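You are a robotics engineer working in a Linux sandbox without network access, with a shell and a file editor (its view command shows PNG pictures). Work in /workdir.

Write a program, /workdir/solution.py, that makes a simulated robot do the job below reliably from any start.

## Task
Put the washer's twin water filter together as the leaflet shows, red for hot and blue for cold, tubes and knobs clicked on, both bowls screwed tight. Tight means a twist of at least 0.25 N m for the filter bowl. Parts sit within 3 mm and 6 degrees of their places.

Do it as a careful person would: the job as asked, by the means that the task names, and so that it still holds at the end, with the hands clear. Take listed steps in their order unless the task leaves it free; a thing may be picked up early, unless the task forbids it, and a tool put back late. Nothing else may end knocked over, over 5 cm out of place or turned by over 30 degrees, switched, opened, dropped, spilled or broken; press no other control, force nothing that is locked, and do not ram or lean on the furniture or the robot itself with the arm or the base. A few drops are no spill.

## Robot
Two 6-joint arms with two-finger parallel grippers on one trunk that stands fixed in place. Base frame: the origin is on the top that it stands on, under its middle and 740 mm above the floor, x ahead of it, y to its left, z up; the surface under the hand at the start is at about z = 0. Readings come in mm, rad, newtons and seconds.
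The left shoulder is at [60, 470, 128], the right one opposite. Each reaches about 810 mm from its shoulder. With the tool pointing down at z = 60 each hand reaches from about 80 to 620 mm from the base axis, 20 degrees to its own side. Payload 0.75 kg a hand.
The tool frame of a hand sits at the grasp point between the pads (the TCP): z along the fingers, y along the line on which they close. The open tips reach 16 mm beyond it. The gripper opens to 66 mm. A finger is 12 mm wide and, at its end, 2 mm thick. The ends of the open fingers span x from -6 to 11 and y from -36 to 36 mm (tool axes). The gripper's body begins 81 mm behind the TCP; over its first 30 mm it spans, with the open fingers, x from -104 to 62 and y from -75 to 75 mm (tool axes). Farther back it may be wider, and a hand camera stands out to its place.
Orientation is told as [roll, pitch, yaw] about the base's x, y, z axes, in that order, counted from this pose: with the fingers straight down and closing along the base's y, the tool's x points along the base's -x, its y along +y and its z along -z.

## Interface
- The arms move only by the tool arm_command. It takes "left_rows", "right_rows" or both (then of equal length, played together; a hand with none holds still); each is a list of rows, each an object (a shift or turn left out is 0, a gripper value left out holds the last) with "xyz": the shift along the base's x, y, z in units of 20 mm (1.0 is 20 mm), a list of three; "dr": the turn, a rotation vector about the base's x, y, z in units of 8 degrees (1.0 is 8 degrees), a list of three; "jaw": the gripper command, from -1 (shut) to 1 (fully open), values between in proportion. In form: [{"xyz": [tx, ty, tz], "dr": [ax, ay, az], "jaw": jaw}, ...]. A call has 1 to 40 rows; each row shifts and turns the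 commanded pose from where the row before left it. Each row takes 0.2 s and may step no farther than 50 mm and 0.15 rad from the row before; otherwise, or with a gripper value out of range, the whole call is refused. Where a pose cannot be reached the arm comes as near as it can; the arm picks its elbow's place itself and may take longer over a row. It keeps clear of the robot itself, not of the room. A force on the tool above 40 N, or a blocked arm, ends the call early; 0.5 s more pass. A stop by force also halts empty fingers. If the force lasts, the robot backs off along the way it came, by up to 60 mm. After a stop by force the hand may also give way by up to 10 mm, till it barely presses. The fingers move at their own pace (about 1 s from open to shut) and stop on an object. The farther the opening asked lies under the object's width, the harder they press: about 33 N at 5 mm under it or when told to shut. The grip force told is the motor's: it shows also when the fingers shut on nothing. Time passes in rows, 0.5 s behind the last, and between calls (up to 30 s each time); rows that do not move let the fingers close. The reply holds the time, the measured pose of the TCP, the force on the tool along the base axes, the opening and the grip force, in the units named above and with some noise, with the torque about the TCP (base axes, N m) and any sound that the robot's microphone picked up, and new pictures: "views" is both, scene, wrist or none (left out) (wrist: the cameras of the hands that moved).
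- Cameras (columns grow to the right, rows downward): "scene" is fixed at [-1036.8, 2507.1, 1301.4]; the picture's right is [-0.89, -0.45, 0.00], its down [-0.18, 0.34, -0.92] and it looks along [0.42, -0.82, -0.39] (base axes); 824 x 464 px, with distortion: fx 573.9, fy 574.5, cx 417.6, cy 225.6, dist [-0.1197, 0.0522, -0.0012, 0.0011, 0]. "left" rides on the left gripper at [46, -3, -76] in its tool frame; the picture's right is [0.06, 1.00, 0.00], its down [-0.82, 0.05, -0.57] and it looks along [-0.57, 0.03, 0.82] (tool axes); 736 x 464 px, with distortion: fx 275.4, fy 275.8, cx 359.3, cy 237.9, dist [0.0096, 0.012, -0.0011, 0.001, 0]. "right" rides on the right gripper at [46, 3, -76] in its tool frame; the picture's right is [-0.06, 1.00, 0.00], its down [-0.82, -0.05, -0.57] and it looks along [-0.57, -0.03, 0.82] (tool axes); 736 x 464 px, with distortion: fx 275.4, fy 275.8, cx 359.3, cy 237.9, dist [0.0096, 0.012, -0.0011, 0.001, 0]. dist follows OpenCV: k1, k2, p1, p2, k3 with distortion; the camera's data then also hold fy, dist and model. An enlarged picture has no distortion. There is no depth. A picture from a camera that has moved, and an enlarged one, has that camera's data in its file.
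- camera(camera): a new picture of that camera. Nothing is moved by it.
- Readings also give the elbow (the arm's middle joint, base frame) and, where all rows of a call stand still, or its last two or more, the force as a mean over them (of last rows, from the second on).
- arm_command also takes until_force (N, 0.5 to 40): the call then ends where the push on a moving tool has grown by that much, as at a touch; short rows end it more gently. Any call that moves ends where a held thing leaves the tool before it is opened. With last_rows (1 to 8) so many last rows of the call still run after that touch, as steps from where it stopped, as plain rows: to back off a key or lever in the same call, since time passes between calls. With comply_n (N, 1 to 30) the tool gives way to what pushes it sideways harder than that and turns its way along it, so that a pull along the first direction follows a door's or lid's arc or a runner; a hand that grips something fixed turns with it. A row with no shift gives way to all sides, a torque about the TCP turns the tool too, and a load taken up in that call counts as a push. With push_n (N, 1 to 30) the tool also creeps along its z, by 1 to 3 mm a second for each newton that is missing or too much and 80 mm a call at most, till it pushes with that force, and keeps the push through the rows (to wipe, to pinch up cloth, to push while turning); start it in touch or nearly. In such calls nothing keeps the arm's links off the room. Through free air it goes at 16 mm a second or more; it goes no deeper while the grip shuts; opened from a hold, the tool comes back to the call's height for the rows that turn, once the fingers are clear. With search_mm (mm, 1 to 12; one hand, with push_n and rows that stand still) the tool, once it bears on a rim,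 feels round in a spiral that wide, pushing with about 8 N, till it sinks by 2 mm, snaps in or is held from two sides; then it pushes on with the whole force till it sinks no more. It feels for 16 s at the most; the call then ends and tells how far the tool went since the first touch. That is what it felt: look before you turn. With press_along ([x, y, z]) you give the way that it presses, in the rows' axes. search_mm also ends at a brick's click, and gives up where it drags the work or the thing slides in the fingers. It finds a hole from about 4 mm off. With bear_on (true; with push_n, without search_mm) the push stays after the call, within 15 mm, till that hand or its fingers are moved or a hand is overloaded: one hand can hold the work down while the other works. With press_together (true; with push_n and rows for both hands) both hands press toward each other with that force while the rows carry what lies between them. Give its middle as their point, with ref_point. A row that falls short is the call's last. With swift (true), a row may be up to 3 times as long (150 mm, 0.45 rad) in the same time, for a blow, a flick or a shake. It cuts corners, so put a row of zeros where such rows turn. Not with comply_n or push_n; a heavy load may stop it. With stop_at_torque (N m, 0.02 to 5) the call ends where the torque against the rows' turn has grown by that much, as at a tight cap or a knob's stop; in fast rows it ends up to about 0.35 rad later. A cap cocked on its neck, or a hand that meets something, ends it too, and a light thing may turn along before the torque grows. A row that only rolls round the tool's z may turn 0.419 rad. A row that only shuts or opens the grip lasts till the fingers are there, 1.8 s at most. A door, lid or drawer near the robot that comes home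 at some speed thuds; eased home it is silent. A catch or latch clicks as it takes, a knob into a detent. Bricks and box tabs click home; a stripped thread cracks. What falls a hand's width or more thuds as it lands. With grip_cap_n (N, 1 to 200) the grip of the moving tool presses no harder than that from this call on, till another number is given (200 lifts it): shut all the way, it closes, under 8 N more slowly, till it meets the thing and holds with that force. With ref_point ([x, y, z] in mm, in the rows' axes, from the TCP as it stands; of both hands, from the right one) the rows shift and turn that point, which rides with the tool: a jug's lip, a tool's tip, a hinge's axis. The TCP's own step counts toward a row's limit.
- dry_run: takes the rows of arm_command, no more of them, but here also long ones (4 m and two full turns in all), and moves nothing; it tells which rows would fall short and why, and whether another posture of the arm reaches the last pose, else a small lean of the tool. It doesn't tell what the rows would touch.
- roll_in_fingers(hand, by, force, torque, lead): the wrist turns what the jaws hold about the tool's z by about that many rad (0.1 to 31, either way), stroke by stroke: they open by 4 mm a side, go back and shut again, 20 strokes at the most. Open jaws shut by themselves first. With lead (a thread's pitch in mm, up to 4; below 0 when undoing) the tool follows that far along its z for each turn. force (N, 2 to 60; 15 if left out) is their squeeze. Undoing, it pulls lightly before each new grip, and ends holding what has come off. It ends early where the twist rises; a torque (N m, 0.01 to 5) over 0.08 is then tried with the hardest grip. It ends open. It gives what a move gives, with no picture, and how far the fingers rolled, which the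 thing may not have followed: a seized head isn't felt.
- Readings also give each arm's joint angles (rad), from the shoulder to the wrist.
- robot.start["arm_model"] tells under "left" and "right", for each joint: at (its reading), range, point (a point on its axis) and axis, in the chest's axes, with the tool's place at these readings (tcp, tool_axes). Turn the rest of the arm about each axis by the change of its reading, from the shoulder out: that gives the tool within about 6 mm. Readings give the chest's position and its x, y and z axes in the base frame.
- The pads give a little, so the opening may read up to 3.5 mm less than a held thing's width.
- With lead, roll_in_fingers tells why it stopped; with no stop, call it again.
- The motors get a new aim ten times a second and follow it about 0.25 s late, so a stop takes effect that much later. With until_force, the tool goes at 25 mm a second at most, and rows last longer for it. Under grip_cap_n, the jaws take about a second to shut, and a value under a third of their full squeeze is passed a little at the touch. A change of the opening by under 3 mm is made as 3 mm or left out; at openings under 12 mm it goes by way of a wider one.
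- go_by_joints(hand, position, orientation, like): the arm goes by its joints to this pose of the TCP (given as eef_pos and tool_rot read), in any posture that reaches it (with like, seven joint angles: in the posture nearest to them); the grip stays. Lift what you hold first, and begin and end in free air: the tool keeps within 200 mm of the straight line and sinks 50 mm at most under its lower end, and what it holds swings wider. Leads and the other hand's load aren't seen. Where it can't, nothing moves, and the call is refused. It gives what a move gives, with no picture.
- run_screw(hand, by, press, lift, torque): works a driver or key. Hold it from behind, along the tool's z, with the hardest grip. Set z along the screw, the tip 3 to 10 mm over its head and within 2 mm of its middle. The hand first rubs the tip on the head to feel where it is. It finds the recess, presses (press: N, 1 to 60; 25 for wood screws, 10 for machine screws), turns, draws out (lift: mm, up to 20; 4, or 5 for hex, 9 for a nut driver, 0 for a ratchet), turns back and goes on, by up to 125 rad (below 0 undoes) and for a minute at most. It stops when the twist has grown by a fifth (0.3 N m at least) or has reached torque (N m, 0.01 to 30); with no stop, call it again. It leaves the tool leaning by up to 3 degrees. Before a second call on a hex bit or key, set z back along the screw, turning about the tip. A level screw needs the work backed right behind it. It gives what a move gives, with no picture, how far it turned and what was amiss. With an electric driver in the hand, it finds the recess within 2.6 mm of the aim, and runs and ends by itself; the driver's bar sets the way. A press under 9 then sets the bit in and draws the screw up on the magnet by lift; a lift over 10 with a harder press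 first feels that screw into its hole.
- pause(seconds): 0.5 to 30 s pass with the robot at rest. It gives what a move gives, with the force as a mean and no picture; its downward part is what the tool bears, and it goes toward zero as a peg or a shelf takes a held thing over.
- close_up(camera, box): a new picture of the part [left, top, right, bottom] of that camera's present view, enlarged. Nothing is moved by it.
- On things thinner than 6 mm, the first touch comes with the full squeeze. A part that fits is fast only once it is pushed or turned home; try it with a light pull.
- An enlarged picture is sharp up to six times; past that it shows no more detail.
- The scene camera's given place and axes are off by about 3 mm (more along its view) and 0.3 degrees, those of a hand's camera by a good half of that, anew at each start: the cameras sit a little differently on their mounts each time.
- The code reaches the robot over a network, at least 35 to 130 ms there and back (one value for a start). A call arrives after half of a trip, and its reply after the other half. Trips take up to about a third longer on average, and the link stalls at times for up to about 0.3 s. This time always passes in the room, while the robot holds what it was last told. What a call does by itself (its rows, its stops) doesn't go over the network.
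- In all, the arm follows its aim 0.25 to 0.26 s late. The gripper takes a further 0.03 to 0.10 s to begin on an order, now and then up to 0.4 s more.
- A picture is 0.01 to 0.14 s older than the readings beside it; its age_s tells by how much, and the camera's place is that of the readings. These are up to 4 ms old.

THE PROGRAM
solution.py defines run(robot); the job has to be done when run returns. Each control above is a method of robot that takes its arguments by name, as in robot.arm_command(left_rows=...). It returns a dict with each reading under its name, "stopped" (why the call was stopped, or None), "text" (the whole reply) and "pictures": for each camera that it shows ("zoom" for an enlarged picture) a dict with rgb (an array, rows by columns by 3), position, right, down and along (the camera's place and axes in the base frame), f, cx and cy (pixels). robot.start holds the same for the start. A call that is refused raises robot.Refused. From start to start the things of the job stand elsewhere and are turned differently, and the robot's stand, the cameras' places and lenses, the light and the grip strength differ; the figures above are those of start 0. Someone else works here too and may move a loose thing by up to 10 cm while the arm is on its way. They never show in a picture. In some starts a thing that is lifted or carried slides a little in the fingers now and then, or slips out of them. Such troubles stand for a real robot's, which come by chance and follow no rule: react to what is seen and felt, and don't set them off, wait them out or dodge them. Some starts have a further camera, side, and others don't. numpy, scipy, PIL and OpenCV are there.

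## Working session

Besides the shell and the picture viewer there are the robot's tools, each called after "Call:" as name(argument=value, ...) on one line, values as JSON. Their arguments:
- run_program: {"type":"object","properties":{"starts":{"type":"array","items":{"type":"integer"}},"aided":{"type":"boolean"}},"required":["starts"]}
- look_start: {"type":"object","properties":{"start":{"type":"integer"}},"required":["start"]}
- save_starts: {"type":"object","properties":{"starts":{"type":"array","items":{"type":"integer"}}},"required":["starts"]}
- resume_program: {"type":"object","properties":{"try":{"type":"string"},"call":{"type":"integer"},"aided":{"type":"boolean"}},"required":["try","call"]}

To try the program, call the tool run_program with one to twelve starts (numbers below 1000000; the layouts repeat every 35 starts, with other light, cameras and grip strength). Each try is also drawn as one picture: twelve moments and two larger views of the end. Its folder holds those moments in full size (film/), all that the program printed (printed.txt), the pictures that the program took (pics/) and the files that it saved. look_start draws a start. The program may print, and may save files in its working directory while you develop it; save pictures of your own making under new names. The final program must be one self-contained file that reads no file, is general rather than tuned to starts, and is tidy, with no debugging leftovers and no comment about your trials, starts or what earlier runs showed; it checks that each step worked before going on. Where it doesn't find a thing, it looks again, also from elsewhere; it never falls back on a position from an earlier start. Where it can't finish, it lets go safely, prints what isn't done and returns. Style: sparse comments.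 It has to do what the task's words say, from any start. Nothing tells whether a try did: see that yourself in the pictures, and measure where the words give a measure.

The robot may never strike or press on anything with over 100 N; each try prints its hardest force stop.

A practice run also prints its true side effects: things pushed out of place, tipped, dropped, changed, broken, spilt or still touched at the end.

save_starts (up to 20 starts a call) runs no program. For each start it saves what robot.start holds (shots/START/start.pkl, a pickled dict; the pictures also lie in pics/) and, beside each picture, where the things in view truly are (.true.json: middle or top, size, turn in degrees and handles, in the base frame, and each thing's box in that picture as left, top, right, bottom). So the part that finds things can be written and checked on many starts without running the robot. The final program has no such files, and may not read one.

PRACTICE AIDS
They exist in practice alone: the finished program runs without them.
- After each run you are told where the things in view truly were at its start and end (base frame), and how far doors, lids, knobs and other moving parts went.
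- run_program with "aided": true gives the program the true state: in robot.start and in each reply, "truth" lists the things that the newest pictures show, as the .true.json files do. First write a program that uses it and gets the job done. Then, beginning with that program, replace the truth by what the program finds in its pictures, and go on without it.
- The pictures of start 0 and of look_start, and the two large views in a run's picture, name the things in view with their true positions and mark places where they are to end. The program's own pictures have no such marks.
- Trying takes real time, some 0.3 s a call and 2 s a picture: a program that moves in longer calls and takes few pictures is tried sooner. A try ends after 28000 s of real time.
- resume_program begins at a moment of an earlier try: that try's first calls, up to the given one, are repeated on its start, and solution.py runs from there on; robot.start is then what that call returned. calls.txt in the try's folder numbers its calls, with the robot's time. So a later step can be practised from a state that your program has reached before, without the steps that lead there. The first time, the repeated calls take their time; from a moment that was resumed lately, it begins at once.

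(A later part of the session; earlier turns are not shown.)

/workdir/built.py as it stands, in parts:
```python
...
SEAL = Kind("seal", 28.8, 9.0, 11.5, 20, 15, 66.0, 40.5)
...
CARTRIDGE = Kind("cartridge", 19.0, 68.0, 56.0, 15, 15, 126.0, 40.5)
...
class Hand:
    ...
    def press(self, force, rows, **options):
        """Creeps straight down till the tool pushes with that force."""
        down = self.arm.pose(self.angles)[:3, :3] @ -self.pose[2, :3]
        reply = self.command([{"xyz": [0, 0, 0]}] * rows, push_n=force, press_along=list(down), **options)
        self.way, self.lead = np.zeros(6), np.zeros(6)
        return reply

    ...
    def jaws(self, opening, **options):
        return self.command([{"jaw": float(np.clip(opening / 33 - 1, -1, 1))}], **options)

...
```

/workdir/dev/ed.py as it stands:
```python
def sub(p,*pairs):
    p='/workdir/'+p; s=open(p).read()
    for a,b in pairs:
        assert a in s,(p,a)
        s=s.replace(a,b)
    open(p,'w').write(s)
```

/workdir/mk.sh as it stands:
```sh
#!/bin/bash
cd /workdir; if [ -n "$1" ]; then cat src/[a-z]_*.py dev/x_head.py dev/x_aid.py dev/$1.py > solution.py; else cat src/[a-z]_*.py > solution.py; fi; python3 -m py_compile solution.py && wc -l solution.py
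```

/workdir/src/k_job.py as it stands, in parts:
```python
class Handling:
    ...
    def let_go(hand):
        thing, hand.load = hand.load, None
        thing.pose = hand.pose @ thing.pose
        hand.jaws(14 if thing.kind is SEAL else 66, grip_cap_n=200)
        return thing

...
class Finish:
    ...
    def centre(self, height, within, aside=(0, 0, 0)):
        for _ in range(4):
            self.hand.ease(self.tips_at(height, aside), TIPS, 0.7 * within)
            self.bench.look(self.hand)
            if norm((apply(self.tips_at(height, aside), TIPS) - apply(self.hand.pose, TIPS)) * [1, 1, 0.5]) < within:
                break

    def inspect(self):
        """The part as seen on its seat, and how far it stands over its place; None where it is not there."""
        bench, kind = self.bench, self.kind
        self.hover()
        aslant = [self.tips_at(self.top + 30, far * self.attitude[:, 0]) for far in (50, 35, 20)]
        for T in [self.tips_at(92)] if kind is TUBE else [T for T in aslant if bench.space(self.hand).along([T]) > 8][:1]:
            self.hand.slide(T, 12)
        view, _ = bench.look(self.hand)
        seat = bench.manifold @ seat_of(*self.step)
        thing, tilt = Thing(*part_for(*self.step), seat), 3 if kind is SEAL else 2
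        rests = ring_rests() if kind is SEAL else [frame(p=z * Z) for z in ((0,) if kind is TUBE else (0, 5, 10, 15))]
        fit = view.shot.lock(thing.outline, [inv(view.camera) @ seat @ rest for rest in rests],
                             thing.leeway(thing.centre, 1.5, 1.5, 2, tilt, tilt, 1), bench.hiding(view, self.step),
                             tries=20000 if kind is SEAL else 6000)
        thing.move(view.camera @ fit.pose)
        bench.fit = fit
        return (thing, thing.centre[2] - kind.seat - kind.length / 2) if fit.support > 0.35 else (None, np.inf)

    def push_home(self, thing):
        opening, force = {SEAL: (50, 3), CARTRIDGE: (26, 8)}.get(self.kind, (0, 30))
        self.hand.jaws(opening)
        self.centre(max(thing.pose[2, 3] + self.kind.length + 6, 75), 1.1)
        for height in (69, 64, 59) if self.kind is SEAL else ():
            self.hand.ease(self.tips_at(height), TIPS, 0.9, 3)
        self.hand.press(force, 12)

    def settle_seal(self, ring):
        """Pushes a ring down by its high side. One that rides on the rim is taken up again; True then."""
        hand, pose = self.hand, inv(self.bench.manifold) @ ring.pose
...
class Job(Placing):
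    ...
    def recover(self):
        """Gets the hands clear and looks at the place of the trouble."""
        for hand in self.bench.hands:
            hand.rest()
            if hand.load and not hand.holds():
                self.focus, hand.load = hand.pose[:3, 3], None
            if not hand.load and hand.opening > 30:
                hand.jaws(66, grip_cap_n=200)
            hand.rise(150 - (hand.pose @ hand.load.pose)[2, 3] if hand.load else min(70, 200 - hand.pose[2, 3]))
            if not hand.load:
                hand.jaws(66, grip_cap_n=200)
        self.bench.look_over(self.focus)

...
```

```bash
cd /workdir && cat src/b_vision.py; cat dev/x_head.py dev/x_aid.py dev/all.py dev/seals.py
```

```text
# Colour features, on pictures scaled so that the table is (1, 1, 1). Each peaks on its own material.
RED, BLUE, BRASS = np.array([1.0, -1, 0]), np.array([-1.0, 0, 1]), np.array([1.0, 0, -1])
BLACK, PLATE = np.array([-0.33, -0.33, -0.33]), np.array([-1.0, -0.3, 0.7])
CLEAR, STEEL, RUBBER = 2 * BLUE, np.array([-1.0, -0.5, 0.8]), BLACK + 0.8 * BLUE

# A solid is a cylinder: foot, axis, radius, length.
Solid = namedtuple("Solid", "foot axis radius length")
Box = namedtuple("Box", "pose half")
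# Outline points with their tangents, the way to the side where the feature is lower, and the feature.
Outline = namedtuple("Outline", "points tangents outward features")


def moved(T, s):
    return Solid(apply(T, s.foot), T[:3, :3] @ s.axis, s.radius, s.length)


def skin(body):
    """Points on a solid or a box."""
    if isinstance(body, Box):
        return apply(body.pose, grid(*[np.linspace(-1, 1, 5)] * 3) * body.half)
    a, z = grid(np.arange(12) * np.pi / 6, np.linspace(0, body.length, 5)).T
    return apply(frame(turn_onto(Z, body.axis), body.foot), np.c_[body.radius * np.cos(a), body.radius * np.sin(a), z])


def blocked(eye, points, solids, beyond=1.0):
    """Which sight lines from the eye, up to `beyond` times the way to the points, pass through a solid."""
    hit = np.zeros(len(points), bool)
    d = points - eye
    for s in solids:
        e = eye - s.foot
        ez, dz = e @ s.axis, d @ s.axis + 1e-9
        er, dr = e - ez * s.axis, d - dz[:, None] * s.axis
        a, b = (dr * dr).sum(1) + 1e-9, dr @ er
        disc = b * b - a * (er @ er - s.radius ** 2)
        root = np.sqrt(np.maximum(disc, 0))
        ends = np.sort([-ez / dz, (s.length - ez) / dz], axis=0)
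        near = np.maximum(np.maximum((-b - root) / a, ends[0]), 0)
        far = np.minimum(np.minimum((-b + root) / a, ends[1]), beyond)
        hit |= (disc > 0) & (near < far)
    return hit


def join(parts):
    return Outline(*(np.concatenate(column) for column in zip(*parts)))


def subset(outline, keep):
    return Outline(*(column[keep] for column in outline))


def segment(a, b, outward, feature, step=4.0):
    a, b = np.array(a, float), np.array(b, float)
    n = max(2, int(norm(b - a) / step))
    ones = np.ones((n, 1))
    return Outline(a + (np.arange(n)[:, None] + 0.5) / n * (b - a), ones * unit(b - a), ones * outward, ones * feature)


def lathe(profile, eye, step=3.0):
    """Visible edges of a body of revolution about z.

    The profile runs anticlockwise through (radius, height, feature of the face that follows).
    """
    parts, faces = [], []
    for (r0, z0, feature), (r1, z1, _) in zip(profile, profile[1:]):
        faces.append((unit([z1 - z0, r0 - r1]), unit([r1 - r0, z1 - z0]), feature))
    heading, away = np.arctan2(eye[1], eye[0]), np.hypot(eye[0], eye[1]) + 1e-9
    for i, (r, z, _) in enumerate(profile[:-1]):
        normal, along, feature = faces[i]
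        if feature is not None and abs(normal[0]) > 1e-6:
            c = (r - (eye[2] - z) * normal[1] / normal[0]) / away
            for a in (heading + np.arccos(c), heading - np.arccos(c)) if abs(c) < 1 else ():
                e = np.array([np.cos(a), np.sin(a), 0])
                r1, z1 = profile[i + 1][:2]
                if np.hypot(r1 - r, z1 - z) > step:
                    parts.append(segment(r * e + z * Z, r1 * e + z1 * Z, normal[0] * e + normal[1] * Z, feature, step))
        if i == 0:
            continue
        a = np.linspace(0, 2 * np.pi, max(12, int(2 * np.pi * r / step)), endpoint=False)
        e = np.c_[np.cos(a), np.sin(a), 0 * a]
        points, tangents = r * e + z * Z, np.c_[-e[:, 1], e[:, 0], 0 * a]
        pair = faces[i - 1], faces[i]
        front = [((n[0] * e + n[1] * Z) * (eye - points)).sum(1) > 0 for n, _, _ in pair]
        convex = pair[0][1] @ pair[1][0] > 0
        for k, sign in ((0, 1), (1, -1)):
            _, way, own = pair[k]
            other = pair[1 - k][2]
            if own is None:
                continue
            keep = front[k] & ~front[1 - k] & convex
            if other is None:
                keep = keep | (front[0] & front[1])
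            outward = sign * (way[0] * e + way[1] * Z)
            parts.append(subset(Outline(points, tangents, outward, np.tile(own, (len(a), 1))), keep))
    return join(parts)


def box_outline(box, eye, feature):
    parts = []
    for a, b in itertools.combinations([X, Y, Z, -X, -Y, -Z], 2):
        front = [n @ apply(inv(box.pose), eye) > abs(n) @ box.half for n in (a, b)]
        if a @ b == 0 and front[0] != front[1]:
            middle, side = (a + b) * box.half, np.cross(a, b) * (box.half - 2)
            parts.append(carried(box.pose, segment(middle - side, middle + side, unit(a + b), feature, 2)))
    return join(parts)


def carried(T, outline):
    R = T[:3, :3]
    return Outline(apply(T, outline.points), outline.tangents @ R.T, outline.outward @ R.T, outline.features)


# The manifold's frame lies under the middle of its plate, x towards COLD, y away from the labels.
HEAD, VALVE = 58.0, 128.0
NECK_TOP, STEM_TOP = 61.0, 59.0
SIDES = {"red": -1, "blue": 1}
LABEL = (32.5, 147.5, -56.4, -35.4)


def brass_solids():
    solids = []
    for s in (-1, 1):
        solids += [Solid(np.array([s * HEAD, 0, 10]), Z, 31, 29.5), Solid(np.array([s * HEAD, 0, 39]), Z, 23.6, 22),
                   Solid(np.array([s * VALVE, 0, 10]), Z, 15.9, 25), Solid(np.array([s * VALVE, 0, 35]), Z, 10, 11),
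                   Solid(np.array([s * HEAD, 0, 25.2]), s * X, 11.3, 100),
                   Solid(np.array([s * HEAD, 0, 25.2]), Y, 11.3, 58)]
    return solids


BRASS_SOLIDS = brass_solids()


def manifold_outline(eye):
    plate, brass = [], []
    for n, half, across in ((X, 160, 60), (-X, 160, 60), (Y, 60, 160), (-Y, 60, 160)):
        middle = n * (half - 0.6) + Z * (0.6 if eye @ n > half else 9.4)
        side = np.cross(Z, n) * (across - 3)
        plate.append(segment(middle - side, middle + side, unit(n + (-Z if eye @ n > half else Z)), PLATE, 5))
    u0, u1, v0, v1 = LABEL
    for s, feature in ((-1, RED), (1, BLUE)):
        a, b, c, d = (np.array([s * u, v, 10.2]) for u, v in ((u0, v0), (u1, v0), (u1, v1), (u0, v1)))
        plate += [segment(a, b, -Y, feature, 3), segment(b, c, s * X, feature, 2),
                  segment(c, d, Y, feature, 3), segment(d, a, -s * X, feature, 2)]
    for s in BRASS_SOLIDS:
        T = frame(turn_onto(Z, s.axis), s.foot)
        profile = [(0, 0, BRASS), (s.radius, 0, BRASS), (s.radius, s.length, BRASS), (0, s.length, None)]
        brass.append(carried(T, lathe(profile, apply(inv(T), eye))))
    plate, brass = join(plate), join(brass)
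    slim = [Solid(s.foot + 0.5 * s.axis, s.axis, s.radius - 0.5, s.length - 1) for s in BRASS_SOLIDS]
    wide = [s._replace(radius=s.radius + 1) for s in BRASS_SOLIDS]
    return join([subset(plate, ~blocked(eye, plate.points, wide)),
                 subset(brass, ~blocked(eye, brass.points, slim, 3))])


def finger(points, side, opening):
    return (np.array(points, float) + [0, opening / 2, 0]) * [1, side, 1]


FINGER_SHADOW = [(9.3, -0.5, 16.8), (-1.4, -0.3, 16.8), (-36, 9.4, -78), (-36, 300, -78), (25.9, 300, -43),
                 (25.9, 17, -43)]
FINGER_EDGES = [((9.93, 1.2, 12.87), (18.24, 20.97, -30.34), X + Z), ((7.4, -0.1, 16.63), (1.5, -0.15, 16.63), -Y),
                ((-3.08, 0.36, 12.09), (-26.3, 6.87, -51.44), -Y)]


def finger_outline(opening):
    return join([segment(*finger((a, b), side, opening), outward * [1, side, 1], BLACK, 1.5)
                 for a, b, outward in FINGER_EDGES for side in (-1, 1)])


Fit = namedtuple("Fit", "pose support seen information")


class Shot:
    """A hand camera's picture. Poses of models are given in the camera's frame."""

    def __init__(self, picture, mount, opening):
        self.image = cv2.GaussianBlur(picture["rgb"].astype(np.float32), (0, 0), 0.8)
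        self.focal = np.array([picture["f"], picture.get("fy", picture["f"])], float)
        self.centre = np.array([picture["cx"], picture["cy"]], float)
        self.dist = np.array(picture.get("dist", np.zeros(5)), float)
        self.free = np.ones(self.image.shape[:2], np.uint8)
        for side in (-1, 1):
            corners = self.pinhole(apply(inv(mount), finger(FINGER_SHADOW, side, opening)))
            cv2.fillPoly(self.free, [np.round(corners).astype(np.int32)], 0)
        self.free = cv2.erode(self.free, np.ones((7, 7), np.uint8), borderValue=0)

    def pinhole(self, P):
        return P[:, :2] / np.maximum(P[:, 2:], 1) * self.focal + self.centre

    def project(self, P):
        P = np.reshape(P, (-1, 3))
        x, y = np.clip(P[:, :2] / np.maximum(P[:, 2:], 1e-3), -3, 3).T
        k1, k2, p1, p2, k3 = self.dist
        r = x * x + y * y
        gain = 1 + r * (k1 + r * (k2 + r * k3))
        u = x * gain + 2 * p1 * x * y + p2 * (r + 2 * x * x)
        v = y * gain + p1 * (r + 2 * y * y) + 2 * p2 * x * y
        return np.c_[u, v] * self.focal + self.centre

    def rays(self, pixels):
        K = np.array([[self.focal[0], 0, self.centre[0]], [0, self.focal[1], self.centre[1]], [0, 0, 1]])
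        xy = cv2.undistortPoints(np.array(pixels, float).reshape(-1, 1, 2), K, self.dist).reshape(-1, 2)
        return unit(np.c_[xy, np.ones(len(xy))])

    @staticmethod
    def sample(image, pixels, mode=cv2.INTER_LINEAR):
        grid = np.float32(pixels if pixels.ndim == 3 else pixels[:, None])
        values = cv2.remap(image, grid, None, mode, borderValue=0)
        return values if pixels.ndim == 3 else values[:, 0]

    def shows(self, P):
        return (self.sample(self.free, self.project(P), cv2.INTER_NEAREST) > 0) & (np.reshape(P, (-1, 3))[:, 2] > 15)

    def edges(self, outline_of, pose, reach, solids=(), least=0.02):
        """The model's outline points in view, their normals in the picture, and where an edge was found on each."""
        eye = inv(pose)[:3, 3]
        outline = outline_of(eye)
        P = apply(pose, outline.points)
        if len(P):
            keep = self.shows(P) & ~blocked(np.zeros(3), P, solids)
            outline, P = subset(outline, keep), P[keep]
        if len(P) < 5:
            return None
        at = self.project(P)
        tangent = unit(self.project(P + 0.1 * outline.tangents @ pose[:3, :3].T) - at)
        normal = np.c_[tangent[:, 1], -tangent[:, 0]]
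        normal *= np.sign(((self.project(P + 0.1 * outline.outward @ pose[:3, :3].T) - at) * normal).sum(1))[:, None]
        steps = np.arange(-reach - 1.5, reach + 1.6, 0.5)
        lines = at[:, None] + normal[:, None] * steps[:, None]
        colours = sum(self.sample(self.image, lines + k * tangent[:, None]) for k in (-1.2, 0, 1.2)) / 3
        values = (colours * outline.features[:, None]).sum(2)
        fall = (values[:, :-4] - values[:, 4:]) / 2
        fall *= self.sample(self.free, lines[:, 2:-2], cv2.INTER_NEAREST)
        before, here, after, steps = fall[:, :-2], fall[:, 1:-1], fall[:, 2:], steps[3:-3]
        merit = np.where((here >= before) & (here > after), here, 0) * np.exp(-0.7 * (steps / reach) ** 2)
        rows, best = np.arange(len(P)), merit.argmax(1)
        a, b, c = before[rows, best], here[rows, best], after[rows, best]
        gap = steps[best] + 0.25 * np.clip((a - c) / (a - 2 * b + c - 1e-9), -1, 1)
        strength = np.where(merit[rows, best] > 0, np.clip(b / least - 1, 0, 1), 0)
        return outline.points, normal, at + normal * gap[:, None], strength

    def align(self, outline_of, pose, prior, reaches, solids=(), least=0.02, start=None):
        """Moves a model from `start` onto the picture's edges; `prior` ties it to `pose` in its own axes."""
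        expected, pose = pose, pose if start is None else start
        for reach in reaches:
            found = self.edges(outline_of, pose, reach, solids, least)
            if found is None:
                return Fit(expected, 0.0, 0, np.zeros((6, 6)))
            points, normal, target, strength = found
            for scale in (0.6 * reach, 0.4 * reach, 0.3 * reach):
                P = apply(pose, points)
                miss = ((self.project(P) - target) * normal).sum(1)
                pull = np.c_[normal, -(normal * P[:, :2]).sum(1) / P[:, 2]] * self.focal[0] / P[:, 2:] @ pose[:3, :3]
                J = np.c_[pull, np.cross(points, pull)]
                weight = strength / (1 + (miss / scale) ** 2) ** 2 / (1 + 0.1 * reach ** 2)
                information = J.T @ (J * weight[:, None])
                away = offset(inv(expected) @ pose)
                pose = pose @ nudge(-np.linalg.solve(information + prior, J.T @ (weight * miss) + prior @ away))
        return Fit(pose, float(np.mean(strength * (np.abs(miss) < 1.2))), len(points), information)

    def draw(self, outline_of, pose, prior, solids, least, tries):
        """The best few of many poses drawn from the prior, each with the contrast across its outline."""
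        outline = outline_of(inv(pose)[:3, 3])
        outline = subset(outline, ~blocked(np.zeros(3), apply(pose, outline.points), solids))
        if len(outline.points) < 5:
            return []
        outline = subset(outline, np.linspace(0, len(outline.points) - 1, 80).astype(int))
        moves = np.random.default_rng(0).standard_normal((tries, 6)) @ np.linalg.inv(np.linalg.cholesky(prior))
        turns = pose[:3, :3] @ Rotation.from_rotvec(moves[:, 3:]).as_matrix()
        sides = np.r_[outline.points - 1.5 * outline.outward, outline.points + 2 * outline.outward]
        pixels = self.project(sides @ turns.transpose(0, 2, 1) + apply(pose, moves[:, :3])[:, None])
        pixels = pixels.reshape(tries, -1, 2)
        inner, outer = np.split(self.sample(self.image, pixels), 2, axis=1)
        free = np.minimum(*np.split(self.sample(self.free, pixels, cv2.INTER_NEAREST), 2, axis=1))
        scores = (np.clip(((inner - outer) * outline.features).sum(2) / (8 * least), -0.3, 1) * free).sum(1)
        return [(scores[k], pose, pose @ nudge(moves[k])) for k in np.argsort(-scores)[:4]]

    def lock(self, outline_of, poses, prior, solids=(), least=0.02, tries=2000):
        """Like align, but for several guesses, and starting from the best of many poses round them."""
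        drawn = [d for pose in poses for d in self.draw(outline_of, pose, prior, solids, least, tries // len(poses))]
        drawn = [(0, poses[0], poses[0])] + sorted(drawn, key=lambda d: -d[0])[:4]
        fits = [self.align(outline_of, pose, prior, (5, 3, 2, 2), solids, least, start) for _, pose, start in drawn]
        return max(fits, key=lambda fit: fit.support * np.sqrt(fit.seen))

    def clear_of(self, clouds):
        """The free pixels that none of these convex clouds of points covers."""
        free = self.free.copy()
        for cloud in clouds:
            ahead = cloud[cloud[:, 2] > 0.25 * np.linalg.norm(cloud, axis=1)]
            if len(ahead) > 2:
                cv2.fillConvexPoly(free, cv2.convexHull(np.int32(self.project(ahead))), 0)
        return cv2.erode(free, np.ones((5, 5), np.uint8))


import pickle,sys
np.set_printoptions(precision=2,suppress=True,linewidth=220)
class Log:
    def __init__(s,robot):
        s.r=robot; s.log=[]; s.start=robot.start; s.Refused=robot.Refused; s.truth={}; s.add('start',{},robot.start); s.last=robot.start
    def add(s,n,a,r):
        d={k:v for k,v in r.items() if k!='pictures'}
        d['pictures']={c:{k:v for k,v in p.items() if k!='rgb'} for c,p in r.get('pictures',{}).items()}
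        s.log.append((n,a,d))
    def save(s): pickle.dump(s.log,open('log.pkl','wb'))
    def __getattr__(s,n):
        def f(**a):
            r=getattr(s.r,n)(**a); s.add(n,a,r)
            if 'left_eef_pos' in r: s.last=r
            return r
        return f
def upright(p,yaw=0,pitch=0): return frame(rot(Z*yaw*DEG)@rot(Y*pitch*DEG)@DOWN,p)
KINDS={'seal':SEAL,'tube':TUBE,'cartridge':CARTRIDGE,'bowl':BOWL,'knob':KNOB,'block':BLOCK}
def true_thing(t):
    k=KINDS.get(t['name'].split()[-1]); c=t['name'].split()[0]
    if k is None: return None
    R=rot(Z*t['yaw']*DEG)@rot(X*t['tilt']*DEG)
    return Thing(k,c if c in PAINTS else None,frame(R,np.array(t['centre'])-R[:,2]*k.length/2-Z*(.5 if k in(SEAL,KNOB) else 0)))
def all_truth(start):
    T={}
    for f in sorted(__import__('glob').glob(f'/workdir/shots/{start%35}/pics/*.true.json')):
        for t in __import__('json').load(open(f))['things']: T[t['name'],tuple(t['centre'])]=t
    return list(T.values())
def aided_setup(b): pass
import builtins
TR=None
def P(*a):
    if TR: builtins.print(*a,file=TR,flush=True)
def no(h=None): return '#%d'%(len(RB.log)-1)
def extra(r): return [l for l in r['text'].split('\n') if l and not l.startswith(('left','right','chest','clock','truth','stops so'))]
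def say(h,tag,r=None):
    r=r or RB.last; n=h.name
    P(tag,no(),'t%.0f'%r['clock'],'F',r[n+'_force'],'Tz',r[n+'_wrist_torque'][2],'w',r[n+'_grip_width'],r[n+'_grasp_force'],extra(r) or '')
def truth_of(name,near):
    ts=[t for t in RB.last.get('truth') or [] if t['name'].endswith(name)]
    return min(ts,key=lambda t:norm(np.array(t['centre'])-near)) if ts else None
def tru(name,near):
    t=truth_of(name,near); return '' if t is None else 'T%s/%d'%(np.array(t['centre'],int),t['tilt'])
def rel(name,near):
    """true centre relative to the true manifold"""
    t=truth_of(name,near); m=truth_of('manifold',near)
    if t is None or m is None: return ''
    return 'R%s/%d'%(apply(inv(frame(rot(Z*m['yaw']*DEG),flat(m['centre']))),t['centre']).round(1),t['tilt'])
def trace(cls,name,after=None,before=None):
    f=getattr(cls,name); static=isinstance(cls.__dict__.get(name),staticmethod)
    def g(s,*a,**k):
        if before: before(s,*a)
        try: r=f(*a,**k) if static else f(s,*a,**k)
        except Trouble as e:
            if not getattr(e,'told',0): e.told=1; P('!!',name,no(),e); STAT.append('!'+str(e)[:70]+no())
            raise
        if after: after(s,r,*a)
        return r
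    setattr(cls,name,g)
STAT=[]; LASTLOOK=['']
def _insp(s,r):
    if r[1]>3: STAT.append('high%.0f'%min(r[1],99))
    k,c=s.step; near=apply(s.bench.manifold,seat_of(k,c)[:3,3]+Z*k.length/2); x=rel(k.name,near)
    P(' inspect',no(),k.name,'%.2f/%d'%(s.bench.fit.support,s.bench.fit.seen),'high %.1f'%r[1],x)
def _mark(t): return lambda s,*a:(P(' '+t,no()),STAT.append('+'+t))
def _upd(w,r,views,held):
    P(' update',no(),len(views),' '.join('%s%s:%.2f'%(l[0][0],l[2][:2],l[4]) for l in LOG if l[0] in('confirm','intube','extra') and l[4]==l[4]),'missing',[k.name for k,c in w.missing(held)]); LOG.clear()
def _roll(h,r,by,*a):
    if by>0: P('  roll',no(),'%.2f q6 %.2f Tz %.2f F'%(by,h.q[5],h.torque[2]),h.force,'z %.1f'%h.pose[2,3],(r['stopped'] or '')[:40],[l for l in extra(r) if 'heard' in l] or '')
def _take(h,r,*a):
    if 'heard' in r['text']: P('  SOUND',no(),[l for l in extra(r) if 'heard' in l])
def install_traces():
    trace(Bench,'sight',lambda b,r,v,th:P(' sight',no(),th,'%.2f/%d'%(b.fit.support,b.fit.seen),th.centre,tru(th.kind.name,th.centre)))
    trace(Hand,'sight_load',lambda h,r,shot,*a:None if a else P(' load',no(),'%.2f/%d'%(h.lfit.support,h.lfit.seen),h.load.centre,h.load.axis,'w',h.opening))
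    trace(Handling,'foot',lambda s,r,h,seat:P('  foot',no(),r,'l %.2f m %.2f/%d chi %.0f'%(h.lfit.support,s.bench.mfit.support,s.bench.mfit.seen,h.calibration.chi),apply(inv(s.bench.manifold)@h.pose,h.load.centre).round(1),rel(h.load.kind.name,apply(h.pose,h.load.centre))))
    trace(Hand,'press',lambda h,r,*a:(say(h,'  press %s z%.1f'%(a[0],h.pose[2,3]),r),a[0]==8 and STAT.append('+search')))
    trace(Hand,'roll',_roll); trace(Hand,'take',_take); trace(Hand,'follow'); trace(Hand,'line'); trace(Bench,'travel')
    trace(World,'update',_upd); trace(Finish,'inspect',_insp); trace(Finish,'check')
    for n in('settle_seal','push_home','unscrew'): trace(Finish,n,before=_mark(n))
    trace(Handling,'steer',lambda s,r,h,seat,*a:h.load.kind is SEAL and P('  steer',no(),a[0],((h.pose@h.load.pose)[:3,3]-flat(apply(s.bench.manifold,seat[:3,3]))).round(1),'F',h.force))
    trace(Handling,'let_go',lambda s,r,h:r.kind is SEAL and (P('  letgo',no(),LASTLOOK[0]),s.bench.look(h),P('  after',LASTLOOK[0])))
    trace(Bench,'look',lambda b,r,h:LASTLOOK.__setitem__(0,rel('seal',h.pose[:3,3])))
    trace(Handling,'lower'); trace(Planner,'carry'); trace(Hand,'command')
    trace(Handling,'pick',before=lambda s,h,th,g:P('PICK',no(),th,h.name,th.centre.round(),'tilt %.0f'%(angle(th.axis,Z)/DEG),'grip %.0f'%(angle(g[:3,2],-Z)/DEG)))
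    trace(Handling,'set_down',before=lambda s,h,p:P('SET',no(),p[:3,3].round(),'%.1f'%p[2,2]))
    trace(Job,'attempt',before=lambda s,k,c:(P('==',k.name,c,no(),'t%.0f'%RB.last['clock']),checkpoint(s.bench),STAT.append(k.name[0])))
    trace(Job,'recover',before=lambda s:P('RECOVER',no()))
RESUME=None
def run(robot):
    global RB,TR
    rb=RB=Log(robot); TR=open('trace.txt','w'); install_traces()
    if RESUME:
        s0=pickle.load(open('/workdir/shots/1/start.pkl','rb')); rb.start=dict(robot.start); rb.start['pictures']=s0['pictures']
        L=pickle.load(open(RESUME.rsplit('/',1)[0]+'/log.pkl','rb'))[0][2]; rb.start.setdefault('arm_model',L['arm_model']); rb.start['chest position']=L['chest position']
    job=Job(rb); b=job.bench
    if RESUME: restore(b,RESUME)
    try: go(job)
    except Trouble as e: print('TROUBLE',e)
    except Exception: P(__import__('traceback').format_exc()); print(__import__('traceback').format_exc()[-400:])
    finally:
        checkpoint(b); rb.save(); pickle.dump(REC,open('rec.pkl','wb')); print('fitted',len(b.fitted),'t%.0f'%rb.last['clock'],' '.join(STAT))

REC=[]
def _wrap_shots():
    os_=Hand.shoot
    def shoot(h):
        s=os_(h); L=RB.log; s.rec=dict(hand=h.name,call=len(L)-1,k=sum(h.name in r['pictures'] for _,_,r in L[bool(RESUME):])-1,args=(h.tone*h.gain,h.mount,h.opening),angles=h.angles,camera=h.camera,tool=h.pose,manifold=h.calibration.manifold(),truth=RB.last.get('truth'),fits=[],load=None if h.load is None else (h.load.kind.name,h.load.colour,h.load.pose)); REC.append(s.rec); return s
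    Hand.shoot=shoot
    for name in('lock','align'):
        def mk(f,name=name):
            def g(s,outline_of,pose,prior,*a,**k):
                top=not getattr(s,'busy',0); s.busy=1
                r=f(s,outline_of,pose,prior,*a,**k)
                if top:
                    s.busy=0; th=getattr(outline_of,'__self__',None)
                    if hasattr(s,'rec'): s.rec['fits'].append(dict(how=name,what=(th.kind.name,th.colour) if isinstance(th,Thing) else outline_of.__name__,start=pose[0] if name=='lock' else pose,prior=prior,pose=r.pose,support=r.support,seen=r.seen,solids=[tuple(x) for x in (a[0] if name=='lock' and a else a[1] if len(a)>1 else ())]))
                return r
            return g
        setattr(Shot,name,mk(getattr(Shot,name)))
if '__file__' in globals() and __file__.endswith('solution.py'): _wrap_shots()

def checkpoint(b): open('ck%d.pkl'%(len(RB.log)-1),'wb').write(pickle.dumps(_plain(b)))
def _plain(b):
    th=lambda t:None if t is None else (t.kind.name,t.colour,t.pose,b.loose.index(t.block) if t.block else None)
    return dict(state=b.calibration.state,cover=b.calibration.cover,loose=[th(t) for t in b.loose],fitted=[(k.name,c) for k,c in b.fitted],leaflet=[tuple(x) for x in b.leaflet],
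      hands=[dict(tone=h.tone,way=h.way,lead=h.lead,mount=h.mount,load=th(h.load)) for h in b.hands])
def restore(b,f):
    d=pickle.load(open(f,'rb')); th=lambda t:None if t is None else Thing(KINDS[t[0]],t[1],t[2])
    b.calibration.state,b.calibration.cover=d['state'],d['cover']; b.loose=[th(t) for t in d['loose']]; b.fitted=[(KINDS[k],c) for k,c in d['fitted']]; b.leaflet=[Box(*x) for x in d['leaflet']]; b.found_manifold=True
    for t,x in zip(b.loose,d['loose']):
        if x[3] is not None: t.block=b.loose[x[3]]
    for h,x in zip(b.hands,d['hands']): h.tone,h.way,h.lead,h.mount,h.load=x['tone'],x['way'],x['lead'],x['mount'],th(x['load'])
def go(job): job.work()
del STEPS[2:]
World.missing=lambda w,held,f=World.missing:(STEPS.extend(ALL[2:]),f(w,held),STEPS.__delitem__(slice(2,None)))[1]
ALL=[(kind, colour) for kind in (SEAL, TUBE, CARTRIDGE, BOWL, KNOB) for colour in SIDES]
def go(job): job.work()
```

```bash
cd /workdir && cat dev/ed.py && python3 - <<'E'
import sys; sys.path.insert(0,'dev')
from ed import sub
sub('src/k_job.py',
("hand.jaws(14 if thing.kind is SEAL else 66, grip_cap_n=200)","hand.jaws(30 if thing.kind is SEAL else 66, grip_cap_n=200)"),
("""        return (thing, thing.centre[2] - kind.seat - kind.length / 2) if fit.support > 0.35 else (None, np.inf)
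""","""        high = thing.centre[2] - kind.seat - kind.length / 2
        return (thing, high) if fit.support > (0.48 if kind is SEAL and high < 3 else 0.35) else (None, np.inf)
"""),
("{SEAL: (50, 3), CARTRIDGE: (26, 8)}","{SEAL: (51, 14), CARTRIDGE: (26, 8)}"),
("""        self.hand.press(force, 12)
""","""        self.hand.press(force, 12)
        if self.kind is SEAL:
            self.hand.jaws(66)
"""),
("if not hand.load and hand.opening > 30:","if not hand.load and hand.opening > 33:"),
)
E
./mk.sh seals
```

```text
def sub(p,*pairs):
    p='/workdir/'+p; s=open(p).read()
    for a,b in pairs:
        assert a in s,(p,a)
        s=s.replace(a,b)
    open(p,'w').write(s)
1997 solution.py
```

Call:
run_program(starts=[83,90,93,101,102,103], aided=true)

```text
start 83: the program ran to its end; ended at 178 s after 113 calls; force stops 0; side effects: none; picture: runs/029_start83/film.png
truly, at the start (base frame, mm): filter manifold middle [255.0, -20.0, 31.0], turned -90.0 degrees; red cartridge middle [364.0, -59.0, 34.0], turned 83.0 degrees; bowl seal middle [290.0, -287.0, 5.0], turned 7.0 degrees; blue cartridge middle [248.0, 267.0, 34.0], turned -42.0 degrees; strainer tube middle [364.0, 344.0, 42.0], turned -98.0 degrees; filter bowl middle [23.0, 167.0, 28.0], turned 32.0 degrees; red valve knob middle [133.0, 196.0, 11.0], turned 77.0 degrees; strainer tube middle [215.0, -386.0, 42.0], turned -108.0 degrees; filter bowl middle [376.0, 100.0, 28.0], turned -156.0 degrees; blue valve knob middle [439.0, -303.0, 11.0], turned 149.0 degrees; leaflet middle [545.0, 86.0, 133.0], turned -91.0 degrees; holder block middle [364.0, 344.0, 11.0], turned -98.0 degrees; holder block middle [215.0, -386.0, 11.0], turned -108.0 degrees
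truly, at the end (base frame, mm): filter manifold middle [255.0, -20.0, 31.0], turned -90.0 degrees; bowl seal middle [255.0, 39.0, 45.0], turned 173.0 degrees; red cartridge middle [364.0, -59.0, 34.0], turned 83.0 degrees; bowl seal middle [254.0, -77.0, 45.0], turned 20.0 degrees; blue cartridge middle [248.0, 267.0, 34.0], turned -42.0 degrees; strainer tube middle [364.0, 344.0, 42.0], turned -98.0 degrees; filter bowl middle [23.0, 167.0, 28.0], turned 32.0 degrees; red valve knob middle [133.0, 196.0, 11.0], turned 77.0 degrees; strainer tube middle [215.0, -386.0, 42.0], turned -108.0 degrees; filter bowl middle [376.0, 100.0, 28.0], turned -156.0 degrees; blue valve knob middle [439.0, -303.0, 11.0], turned 149.0 degrees; holder block middle [215.0, -386.0, 11.0], turned -108.0 degrees; holder block middle [364.0, 344.0, 11.0], turned -98.0 degrees
fitted 2 t178 s s

start 90: the program ran to its end; ended at 248 s after 166 calls; force stops 0; side effects: none; picture: runs/029_start90/film.png
truly, at the start (base frame, mm): filter manifold middle [204.0, -10.0, 31.0], turned 63.0 degrees; bowl seal middle [229.0, 215.0, 5.0], turned -94.0 degrees; red cartridge middle [286.0, -222.0, 34.0], turned 4.0 degrees; bowl seal middle [409.0, 63.0, 5.0], turned 109.0 degrees; blue cartridge middle [120.0, 225.0, 34.0], turned -114.0 degrees; strainer tube middle [376.0, 413.0, 42.0], turned -80.0 degrees; filter bowl middle [534.0, 269.0, 28.0], turned -157.0 degrees; red valve knob middle [271.0, 362.0, 11.0], turned -104.0 degrees; strainer tube middle [397.0, -195.0, 42.0], turned -121.0 degrees; filter bowl middle [390.0, 215.0, 28.0], turned 77.0 degrees; blue valve knob middle [412.0, -354.0, 11.0], turned 139.0 degrees; holder block middle [397.0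, -195.0, 11.0], turned -121.0 degrees; leaflet middle [630.0, -28.0, 133.0], turned -95.0 degrees; holder block middle [376.0, 413.0, 11.0], turned -80.0 degrees
truly, at the end (base frame, mm): filter manifold middle [204.0, -10.0, 31.0], turned 63.0 degrees; bowl seal middle [230.0, 42.0, 45.0], turned 158.0 degrees; red cartridge middle [286.0, -222.0, 34.0], turned 4.0 degrees; bowl seal middle [177.0, -63.0, 45.0], turned -133.0 degrees; blue cartridge middle [120.0, 225.0, 34.0], turned -114.0 degrees; strainer tube middle [376.0, 413.0, 42.0], turned -80.0 degrees; filter bowl middle [534.0, 269.0, 28.0], turned -157.0 degrees; red valve knob middle [271.0, 362.0, 11.0], turned -104.0 degrees; strainer tube middle [397.0, -195.0, 42.0], turned -121.0 degrees; filter bowl middle [390.0, 215.0, 28.0], turned 77.0 degrees; blue valve knob middle [412.0, -354.0, 11.0], turned 139.0 degrees; holder block middle [376.0, 413.0, 11.0], turned -80.0 degrees; holder block middle [397.0, -195.0, 11.0], turned -121.0 degrees
fitted 2 t248 s !the seal is not where it was#42 s s s

start 93: the program ran to its end; ended at 318 s after 247 calls; force stops 0; side effects: none; picture: runs/029_start93/film.png
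truly, at the start (base frame, mm): filter manifold middle [361.0, 5.0, 31.0], turned -84.0 degrees; bowl seal middle [144.0, 207.0, 5.0], turned -6.0 degrees; red cartridge middle [134.0, 27.0, 34.0], turned 180.0 degrees; bowl seal middle [234.0, -324.0, 5.0], turned -175.0 degrees; blue cartridge middle [218.0, 500.0, 34.0], turned 14.0 degrees; strainer tube middle [280.0, 363.0, 42.0], turned -80.0 degrees; filter bowl middle [500.0, 434.0, 28.0], turned -29.0 degrees; red valve knob middle [411.0, 316.0, 11.0], turned -138.0 degrees; strainer tube middle [445.0, -226.0, 42.0], turned -101.0 degrees; filter bowl middle [336.0, -317.0, 28.0], turned -79.0 degrees; blue valve knob middle [165.0, -248.0, 11.0], turned 147.0 degrees; holder block middle [280.0, 363.0, 11.0], turned -80.0 degrees; leaflet middle [576.0, 138.0, 133.0], turned -86.0 degrees; holder block middle [445.0, -226.0, 11.0], turned -101.0 degrees
truly, at the end (base frame, mm): filter manifold middle [361.0, 5.0, 31.0], turned -84.0 degrees; bowl seal middle [354.0, 62.0, 45.0], turned 33.0 degrees; red cartridge middle [134.0, 27.0, 34.0], turned 180.0 degrees; bowl seal middle [367.0, -54.0, 45.0], turned -158.0 degrees; blue cartridge middle [218.0, 500.0, 34.0], turned 14.0 degrees; strainer tube middle [280.0, 363.0, 42.0], turned -80.0 degrees; filter bowl middle [500.0, 434.0, 28.0], turned -29.0 degrees; red valve knob middle [411.0, 316.0, 11.0], turned -138.0 degrees; strainer tube middle [445.0, -226.0, 42.0], turned -101.0 degrees; filter bowl middle [336.0, -317.0, 28.0], turned -79.0 degrees; blue valve knob middle [165.0, -248.0, 11.0], turned 147.0 degrees; holder block middle [280.0, 363.0, 11.0], turned -80.0 degrees; holder block middle [445.0, -226.0, 11.0], turned -101.0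 degrees
fitted 2 t318 s high15 +settle_seal s high15 +settle_seal s high15 +settle_seal +push_home s high17 +settle_seal s

start 101: the program ran to its end; ended at 193 s after 123 calls; force stops 0; side effects: none; picture: runs/029_start101/film.png
truly, at the start (base frame, mm): filter manifold middle [118.0, 115.0, 31.0], turned 90.0 degrees; bowl seal middle [331.0, 158.0, 5.0], turned -60.0 degrees; red cartridge middle [305.0, -106.0, 34.0], turned -1.0 degrees; bowl seal middle [169.0, -116.0, 5.0], turned 162.0 degrees; blue cartridge middle [83.0, 326.0, 34.0], turned 11.0 degrees; strainer tube middle [304.0, 442.0, 42.0], turned -73.0 degrees; filter bowl middle [258.0, 323.0, 28.0], turned 31.0 degrees; red valve knob middle [356.0, 312.0, 11.0], turned 100.0 degrees; strainer tube middle [361.0, -208.0, 42.0], turned -57.0 degrees; filter bowl middle [313.0, 5.0, 28.0], turned -121.0 degrees; blue valve knob middle [348.0, -335.0, 11.0], turned 172.0 degrees; holder block middle [361.0, -208.0, 11.0], turned -57.0 degrees; leaflet middle [594.0, 191.0, 133.0], turned -91.0 degrees; holder block middle [304.0, 442.0, 11.0], turned -73.0 degrees
truly, at the end (base frame, mm): filter manifold middle [118.0, 115.0, 31.0], turned 90.0 degrees; bowl seal middle [118.0, 173.0, 45.0], turned -164.0 degrees; red cartridge middle [305.0, -106.0, 34.0], turned -1.0 degrees; bowl seal middle [120.0, 57.0, 45.0], turned -128.0 degrees; blue cartridge middle [83.0, 326.0, 34.0], turned 11.0 degrees; strainer tube middle [304.0, 442.0, 42.0], turned -73.0 degrees; filter bowl middle [258.0, 323.0, 28.0], turned 31.0 degrees; red valve knob middle [356.0, 312.0, 11.0], turned 100.0 degrees; strainer tube middle [361.0, -208.0, 42.0], turned -57.0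 degrees; filter bowl middle [313.0, 5.0, 28.0], turned -121.0 degrees; blue valve knob middle [348.0, -335.0, 11.0], turned 172.0 degrees; holder block middle [304.0, 442.0, 11.0], turned -73.0 degrees; holder block middle [361.0, -208.0, 11.0], turned -57.0 degrees
fitted 2 t193 s s

start 102: the program ran to its end; ended at 211 s after 140 calls; force stops 0; side effects: none; picture: runs/029_start102/film.png
truly, at the start (base frame, mm): filter manifold middle [237.0, 11.0, 31.0], turned 85.0 degrees; red cartridge middle [433.0, -254.0, 34.0], turned -79.0 degrees; bowl seal middle [228.0, -291.0, 5.0], turned -14.0 degrees; blue cartridge middle [354.0, 29.0, 34.0], turned -49.0 degrees; filter bowl middle [389.0, 313.0, 28.0], turned 126.0 degrees; strainer tube middle [333.0, -271.0, 42.0], turned -59.0 degrees; filter bowl middle [376.0, -129.0, 28.0], turned -152.0 degrees; holder block middle [333.0, -271.0, 11.0], turned -59.0 degrees; leaflet middle [583.0, -21.0, 133.0], turned -94.0 degrees
truly, at the end (base frame, mm): filter manifold middle [237.0, 11.0, 31.0], turned 85.0 degrees; bowl seal middle [242.0, 69.0, 45.0], turned 37.0 degrees; red cartridge middle [433.0, -254.0, 34.0], turned -79.0 degrees; bowl seal middle [231.0, -47.0, 45.0], turned 45.0 degrees; blue cartridge middle [354.0, 29.0, 34.0], turned -49.0 degrees; strainer tube middle [333.0, -271.0, 42.0], turned -59.0 degrees; filter bowl middle [376.0, -129.0, 28.0], turned -152.0 degrees; blue valve knob middle [149.0, -215.0, 11.0], turned 174.0 degrees; holder block middle [333.0, -271.0, 11.0], turned -59.0 degrees
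fitted 2 t211 s s !the seal is not where it was#85 s

start 103: the program ran to its end; ended at 285 s after 208 calls; force stops 0; side effects: none; picture: runs/029_start103/film.png
truly, at the start (base frame, mm): filter manifold middle [252.0, 66.0, 31.0], turned 106.0 degrees; bowl seal middle [95.0, 278.0, 5.0], turned -170.0 degrees; red cartridge middle [231.0, -177.0, 34.0], turned 64.0 degrees; bowl seal middle [190.0, -311.0, 5.0], turned 89.0 degrees; blue cartridge middle [470.0, 349.0, 34.0], turned 142.0 degrees; strainer tube middle [314.0, 408.0, 42.0], turned -75.0 degrees; filter bowl middle [437.0, 35.0, 28.0], turned 87.0 degrees; red valve knob middle [446.0, 183.0, 11.0], turned -138.0 degrees; strainer tube middle [316.0, -231.0, 42.0], turned -99.0 degrees; filter bowl middle [422.0, -65.0, 28.0], turned -96.0 degrees; blue valve knob middle [470.0, -375.0, 11.0], turned 140.0 degrees; holder block middle [316.0, -231.0, 11.0], turned -99.0 degrees; leaflet middle [631.0, 12.0, 133.0], turned -87.0 degrees; holder block middle [314.0, 408.0, 11.0], turned -75.0 degrees
truly, at the end (base frame, mm): filter manifold middle [253.0, 66.0, 31.0], turned 106.0 degrees; bowl seal middle [236.0, 123.0, 45.0], turned -177.0 degrees; red cartridge middle [231.0, -177.0, 34.0], turned 64.0 degrees; bowl seal middle [269.0, 10.0, 45.0], turned -167.0 degrees; blue cartridge middle [470.0, 349.0, 34.0], turned 142.0 degrees; strainer tube middle [314.0, 408.0, 42.0], turned -75.0 degrees; filter bowl middle [437.0, 35.0, 28.0], turned 87.0 degrees; red valve knob middle [446.0, 183.0, 11.0], turned -138.0 degrees; strainer tube middle [316.0, -231.0, 42.0], turned -99.0 degrees; filter bowl middle [422.0, -65.0, 28.0], turned -96.0 degrees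; blue valve knob middle [470.0, -375.0, 11.0], turned 140.0 degrees; holder block middle [314.0, 408.0, 11.0], turned -75.0 degrees; holder block middle [316.0, -231.0, 11.0], turned -99.0 degrees
fitted 2 t285 s high14 +settle_seal +push_home s high14 +settle_seal s high13 +settle_seal +push_home
```

```bash
cd /workdir && for s in 93 103; do echo ---- $s; grep -v -E "steer|sight|update" runs/029_start$s/trace.txt | cut -c1-170; done
```

```text
---- 93
== seal red #37 t64
PICK #37 seal left [145. 207.   5.] tilt 0 grip 0
 load #49 0.99/97 [ 3.59 25.99 15.92] [-0.01  0.   -1.  ] w 3.3
  foot #51 [ -1.79  -2.29 140.64] l 0.83 m 0.84/275 chi 3 [-56.6  -1.4 145. ] R[-56.5  -2.1 145. ]/11
  foot #53 [-3.53 -0.04 75.28] l 0.84 m 0.94/223 chi 0 [-59.   -2.8  79.7] R[-58.6  -2.9  79. ]/11
  foot #56 [ 0.16  0.45 69.26] l 0.80 m 0.92/215 chi 2 [-61.6   3.3  73.7] R[-61.    3.4  73. ]/11
  letgo #68 R[-57.4  -1.   60. ]/9
  after R[-57.4  -1.   59. ]/9
 inspect #74 seal 0.87/144 high 14.9 R[-57.4  -1.   59. ]/9
 settle_seal #74
== seal red #81 t134
 load #82 0.84/97 [ 3.87 25.92 17.6 ] [-0.03  0.03 -1.  ] w 4.1
  foot #84 [  0.03  -0.35 147.56] l 0.84 m 0.86/322 chi 3 [-58.4   0.6 152. ] R[-58.3   0.1 152. ]/12
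  foot #86 [-1.96  1.73 77.72] l 0.86 m 0.97/236 chi 0 [-60.7  -1.1  82.1] R[-60.5  -1.7  82. ]/12
  foot #88 [-1.28  0.19 70.06] l 0.75 m 0.96/229 chi 2 [-61.7   1.6  74.5] R[-61.2   1.4  74. ]/12
  letgo #97 R[-57.3  -0.   60. ]/10
  after R[-57.3  -0.   60. ]/10
 inspect #103 seal 0.83/148 high 15.5 R[-57.3  -0.   60. ]/10
 settle_seal #103
== seal red #116 t172
 load #117 0.84/96 [ 3.63 25.94 17.24] [-0.03  0.04 -1.  ] w 4.4
  foot #119 [  1.19  -1.63 150.03] l 0.85 m 0.86/328 chi 3 [-57.    1.6 154.4] R[-57.1   2.  154. ]/13
  foot #121 [-1.64  2.   77.79] l 0.81 m 0.97/236 chi 0 [-60.9  -0.8  82.2] R[-60.4  -0.7  82. ]/12
  foot #124 [-0.18  0.59 68.68] l 0.76 m 0.94/226 chi 1 [-62.    2.8  73.1] R[-62.1   2.5  73. ]/12
  letgo #140 R[-57.4  -1.   59. ]/8
  after R[-57.4  -1.   59. ]/8
 inspect #146 seal 0.73/144 high 14.9 R[-57.4  -1.   59. ]/8
 settle_seal #146
 push_home #147
  press 14 z66.2 #162 t218 F [-4.3, 3.8, 14.6] Tz 0.14 w 51.1 0.9 ['head pan, tilt: [0.302, 0.916]']
 inspect #168 seal 0.61/106 high -0.5 R[-57.4  -1.   45. ]/0
== seal blue #170 t228
PICK #170 seal right [ 236. -325.    5.] tilt 0 grip 0
 load #181 1.00/102 [ 3.17 26.25 16.34] [ 0.01  0.   -1.  ] w 4.4
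  foot #183 [  1.16   2.16 137.3 ] l 0.74 m 0.85/255 chi 11 [ 55.4   0.7 141.7] R[ 56.4   1.1 142. ]/12
  foot #185 [-1.79 -3.05 68.56] l 0.85 m 0.80/173 chi 2 [60.2 -2.8 73. ] R[61.1 -2.4 73. ]/12
  foot #189 [ 0.05  0.33 69.21] l 0.92 m 0.82/177 chi 1 [55.  -3.4 73.6] R[55.9 -3.9 73. ]/11
  letgo #205 R[58.3 -0.1 61. ]/11
  after R[58.3 -0.1 61. ]/11
 inspect #211 seal 0.65/152 high 16.6 R[58.3 -0.1 61. ]/11
 settle_seal #211
== seal blue #221 t289
 load #222 0.87/102 [ 3.22 26.01 17.06] [ 0.01  0.04 -1.  ] w 3.3
  foot #224 [  0.73   1.72 149.44] l 0.75 m 0.88/292 chi 2 [ 55.8   0.2 153.8] R[ 56.4   1.1 154. ]/12
  foot #226 [-1.13 -2.44 78.89] l 0.82 m 0.82/210 chi 3 [59.7 -2.1 83.3] R[60.1 -2.3 83. ]/11
  foot #229 [-0.89  0.44 68.92] l 0.76 m 0.83/204 chi 2 [54.6 -4.1 73.3] R[54.9 -3.8 73. ]/11
  letgo #238 R[59.3 -0.2 58. ]/11
  after R[59.3 -0.2 45. ]/0
 inspect #244 seal 0.61/108 high -0.5 R[59.3 -0.2 45. ]/0
---- 103
== seal red #37 t67
PICK #37 seal right [ 192. -306.    5.] tilt 0 grip 0
 load #50 1.00/99 [ 3.68 26.13 17.12] [ 0.02  0.01 -1.  ] w 3.7
  foot #52 [ -0.8    0.25 135.98] l 0.93 m 0.87/213 chi 6 [-58.1   1.2 140.4] R[-58.9   1.3 140. ]/10
  foot #54 [-1.01 -1.9  75.18] l 0.82 m 0.80/194 chi 5 [-60.2   2.2  79.6] R[-60.8   1.8  79. ]/12
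  foot #56 [-0.12  0.55 70.96] l 0.82 m 0.83/194 chi 4 [-60.6   3.1  75.4] R[-61.5   3.1  75. ]/12
  letgo #73 R[-58.5  -0.9  61. ]/6
  after R[-58.2   0.1  58. ]/6
 inspect #79 seal 0.72/141 high 14.2 R[-58.2   0.1  58. ]/6
 settle_seal #79
  roll #80 0.66 q6 -0.80 Tz 0.02 F [-0.5 -0.4 -3.2] z 119.9  
 push_home #80
  press 14 z66.9 #96 t148 F [-2.6, -3.2, 16.3] Tz 0.06 w 51.5 1.5 ['head pan, tilt: [-0.038, 1.194]']
 inspect #102 seal 0.67/92 high 0.1 R[-58.5  -0.9  45. ]/0
== seal blue #104 t158
PICK #104 seal left [ 87. 281.   4.] tilt 0 grip 0
 load #115 1.00/96 [  3.45 -26.05  16.17] [-0.01 -0.   -1.  ] w 3.4
  foot #117 [  0.07  -0.25 139.26] l 0.87 m 0.79/209 chi 6 [ 58.3   0.7 143.7] R[ 57.3   0.2 143. ]/11
  foot #119 [-0.45 -0.04 78.71] l 0.79 m 0.77/193 chi 2 [58.7  1.1 83.1] R[58.5  0.9 83. ]/12
  foot #121 [ 0.3   0.56 70.41] l 0.93 m 0.79/187 chi 1 [61.4  2.9 74.8] R[61.   2.3 74. ]/12
  letgo #132 R[57.  -0.7 62. ]/5
  after R[57.3  0.2 59. ]/11
 inspect #138 seal 0.70/144 high 14.1 R[57.3  0.2 59. ]/11
 settle_seal #138
== seal blue #148 t218
 load #149 0.92/97 [  3.39 -25.83  17.91] [-0.   -0.04 -1.  ] w 3.1
  foot #151 [ -0.42  -1.75 146.86] l 0.88 m 0.80/192 chi 1 [ 57.    1.7 151.3] R[ 56.6   1.5 151. ]/11
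  foot #153 [-0.17  2.38 74.28] l 0.91 m 0.81/178 chi 2 [60.8  0.3 78.7] R[60.2 -0.6 78. ]/11
  foot #156 [-0.19 -0.55 70.71] l 0.85 m 0.80/182 chi 1 [60.   4.  75.1] R[59.3  3.8 74. ]/11
  letgo #169 R[57.3  0.2 60. ]/7
  after R[57.6  1.2 57. ]/12
 inspect #175 seal 0.76/139 high 13.1 R[57.6  1.2 57. ]/12
 settle_seal #175
 push_home #176
  press 14 z67.3 #199 t271 F [-2.2, 5.5, 16.6] Tz -0.05 w 51.5 1.6 ['head pan, tilt: [-0.038, 1.194]']
 inspect #205 seal 0.60/106 high 0.3 R[59.5  0.6 45. ]/0
```

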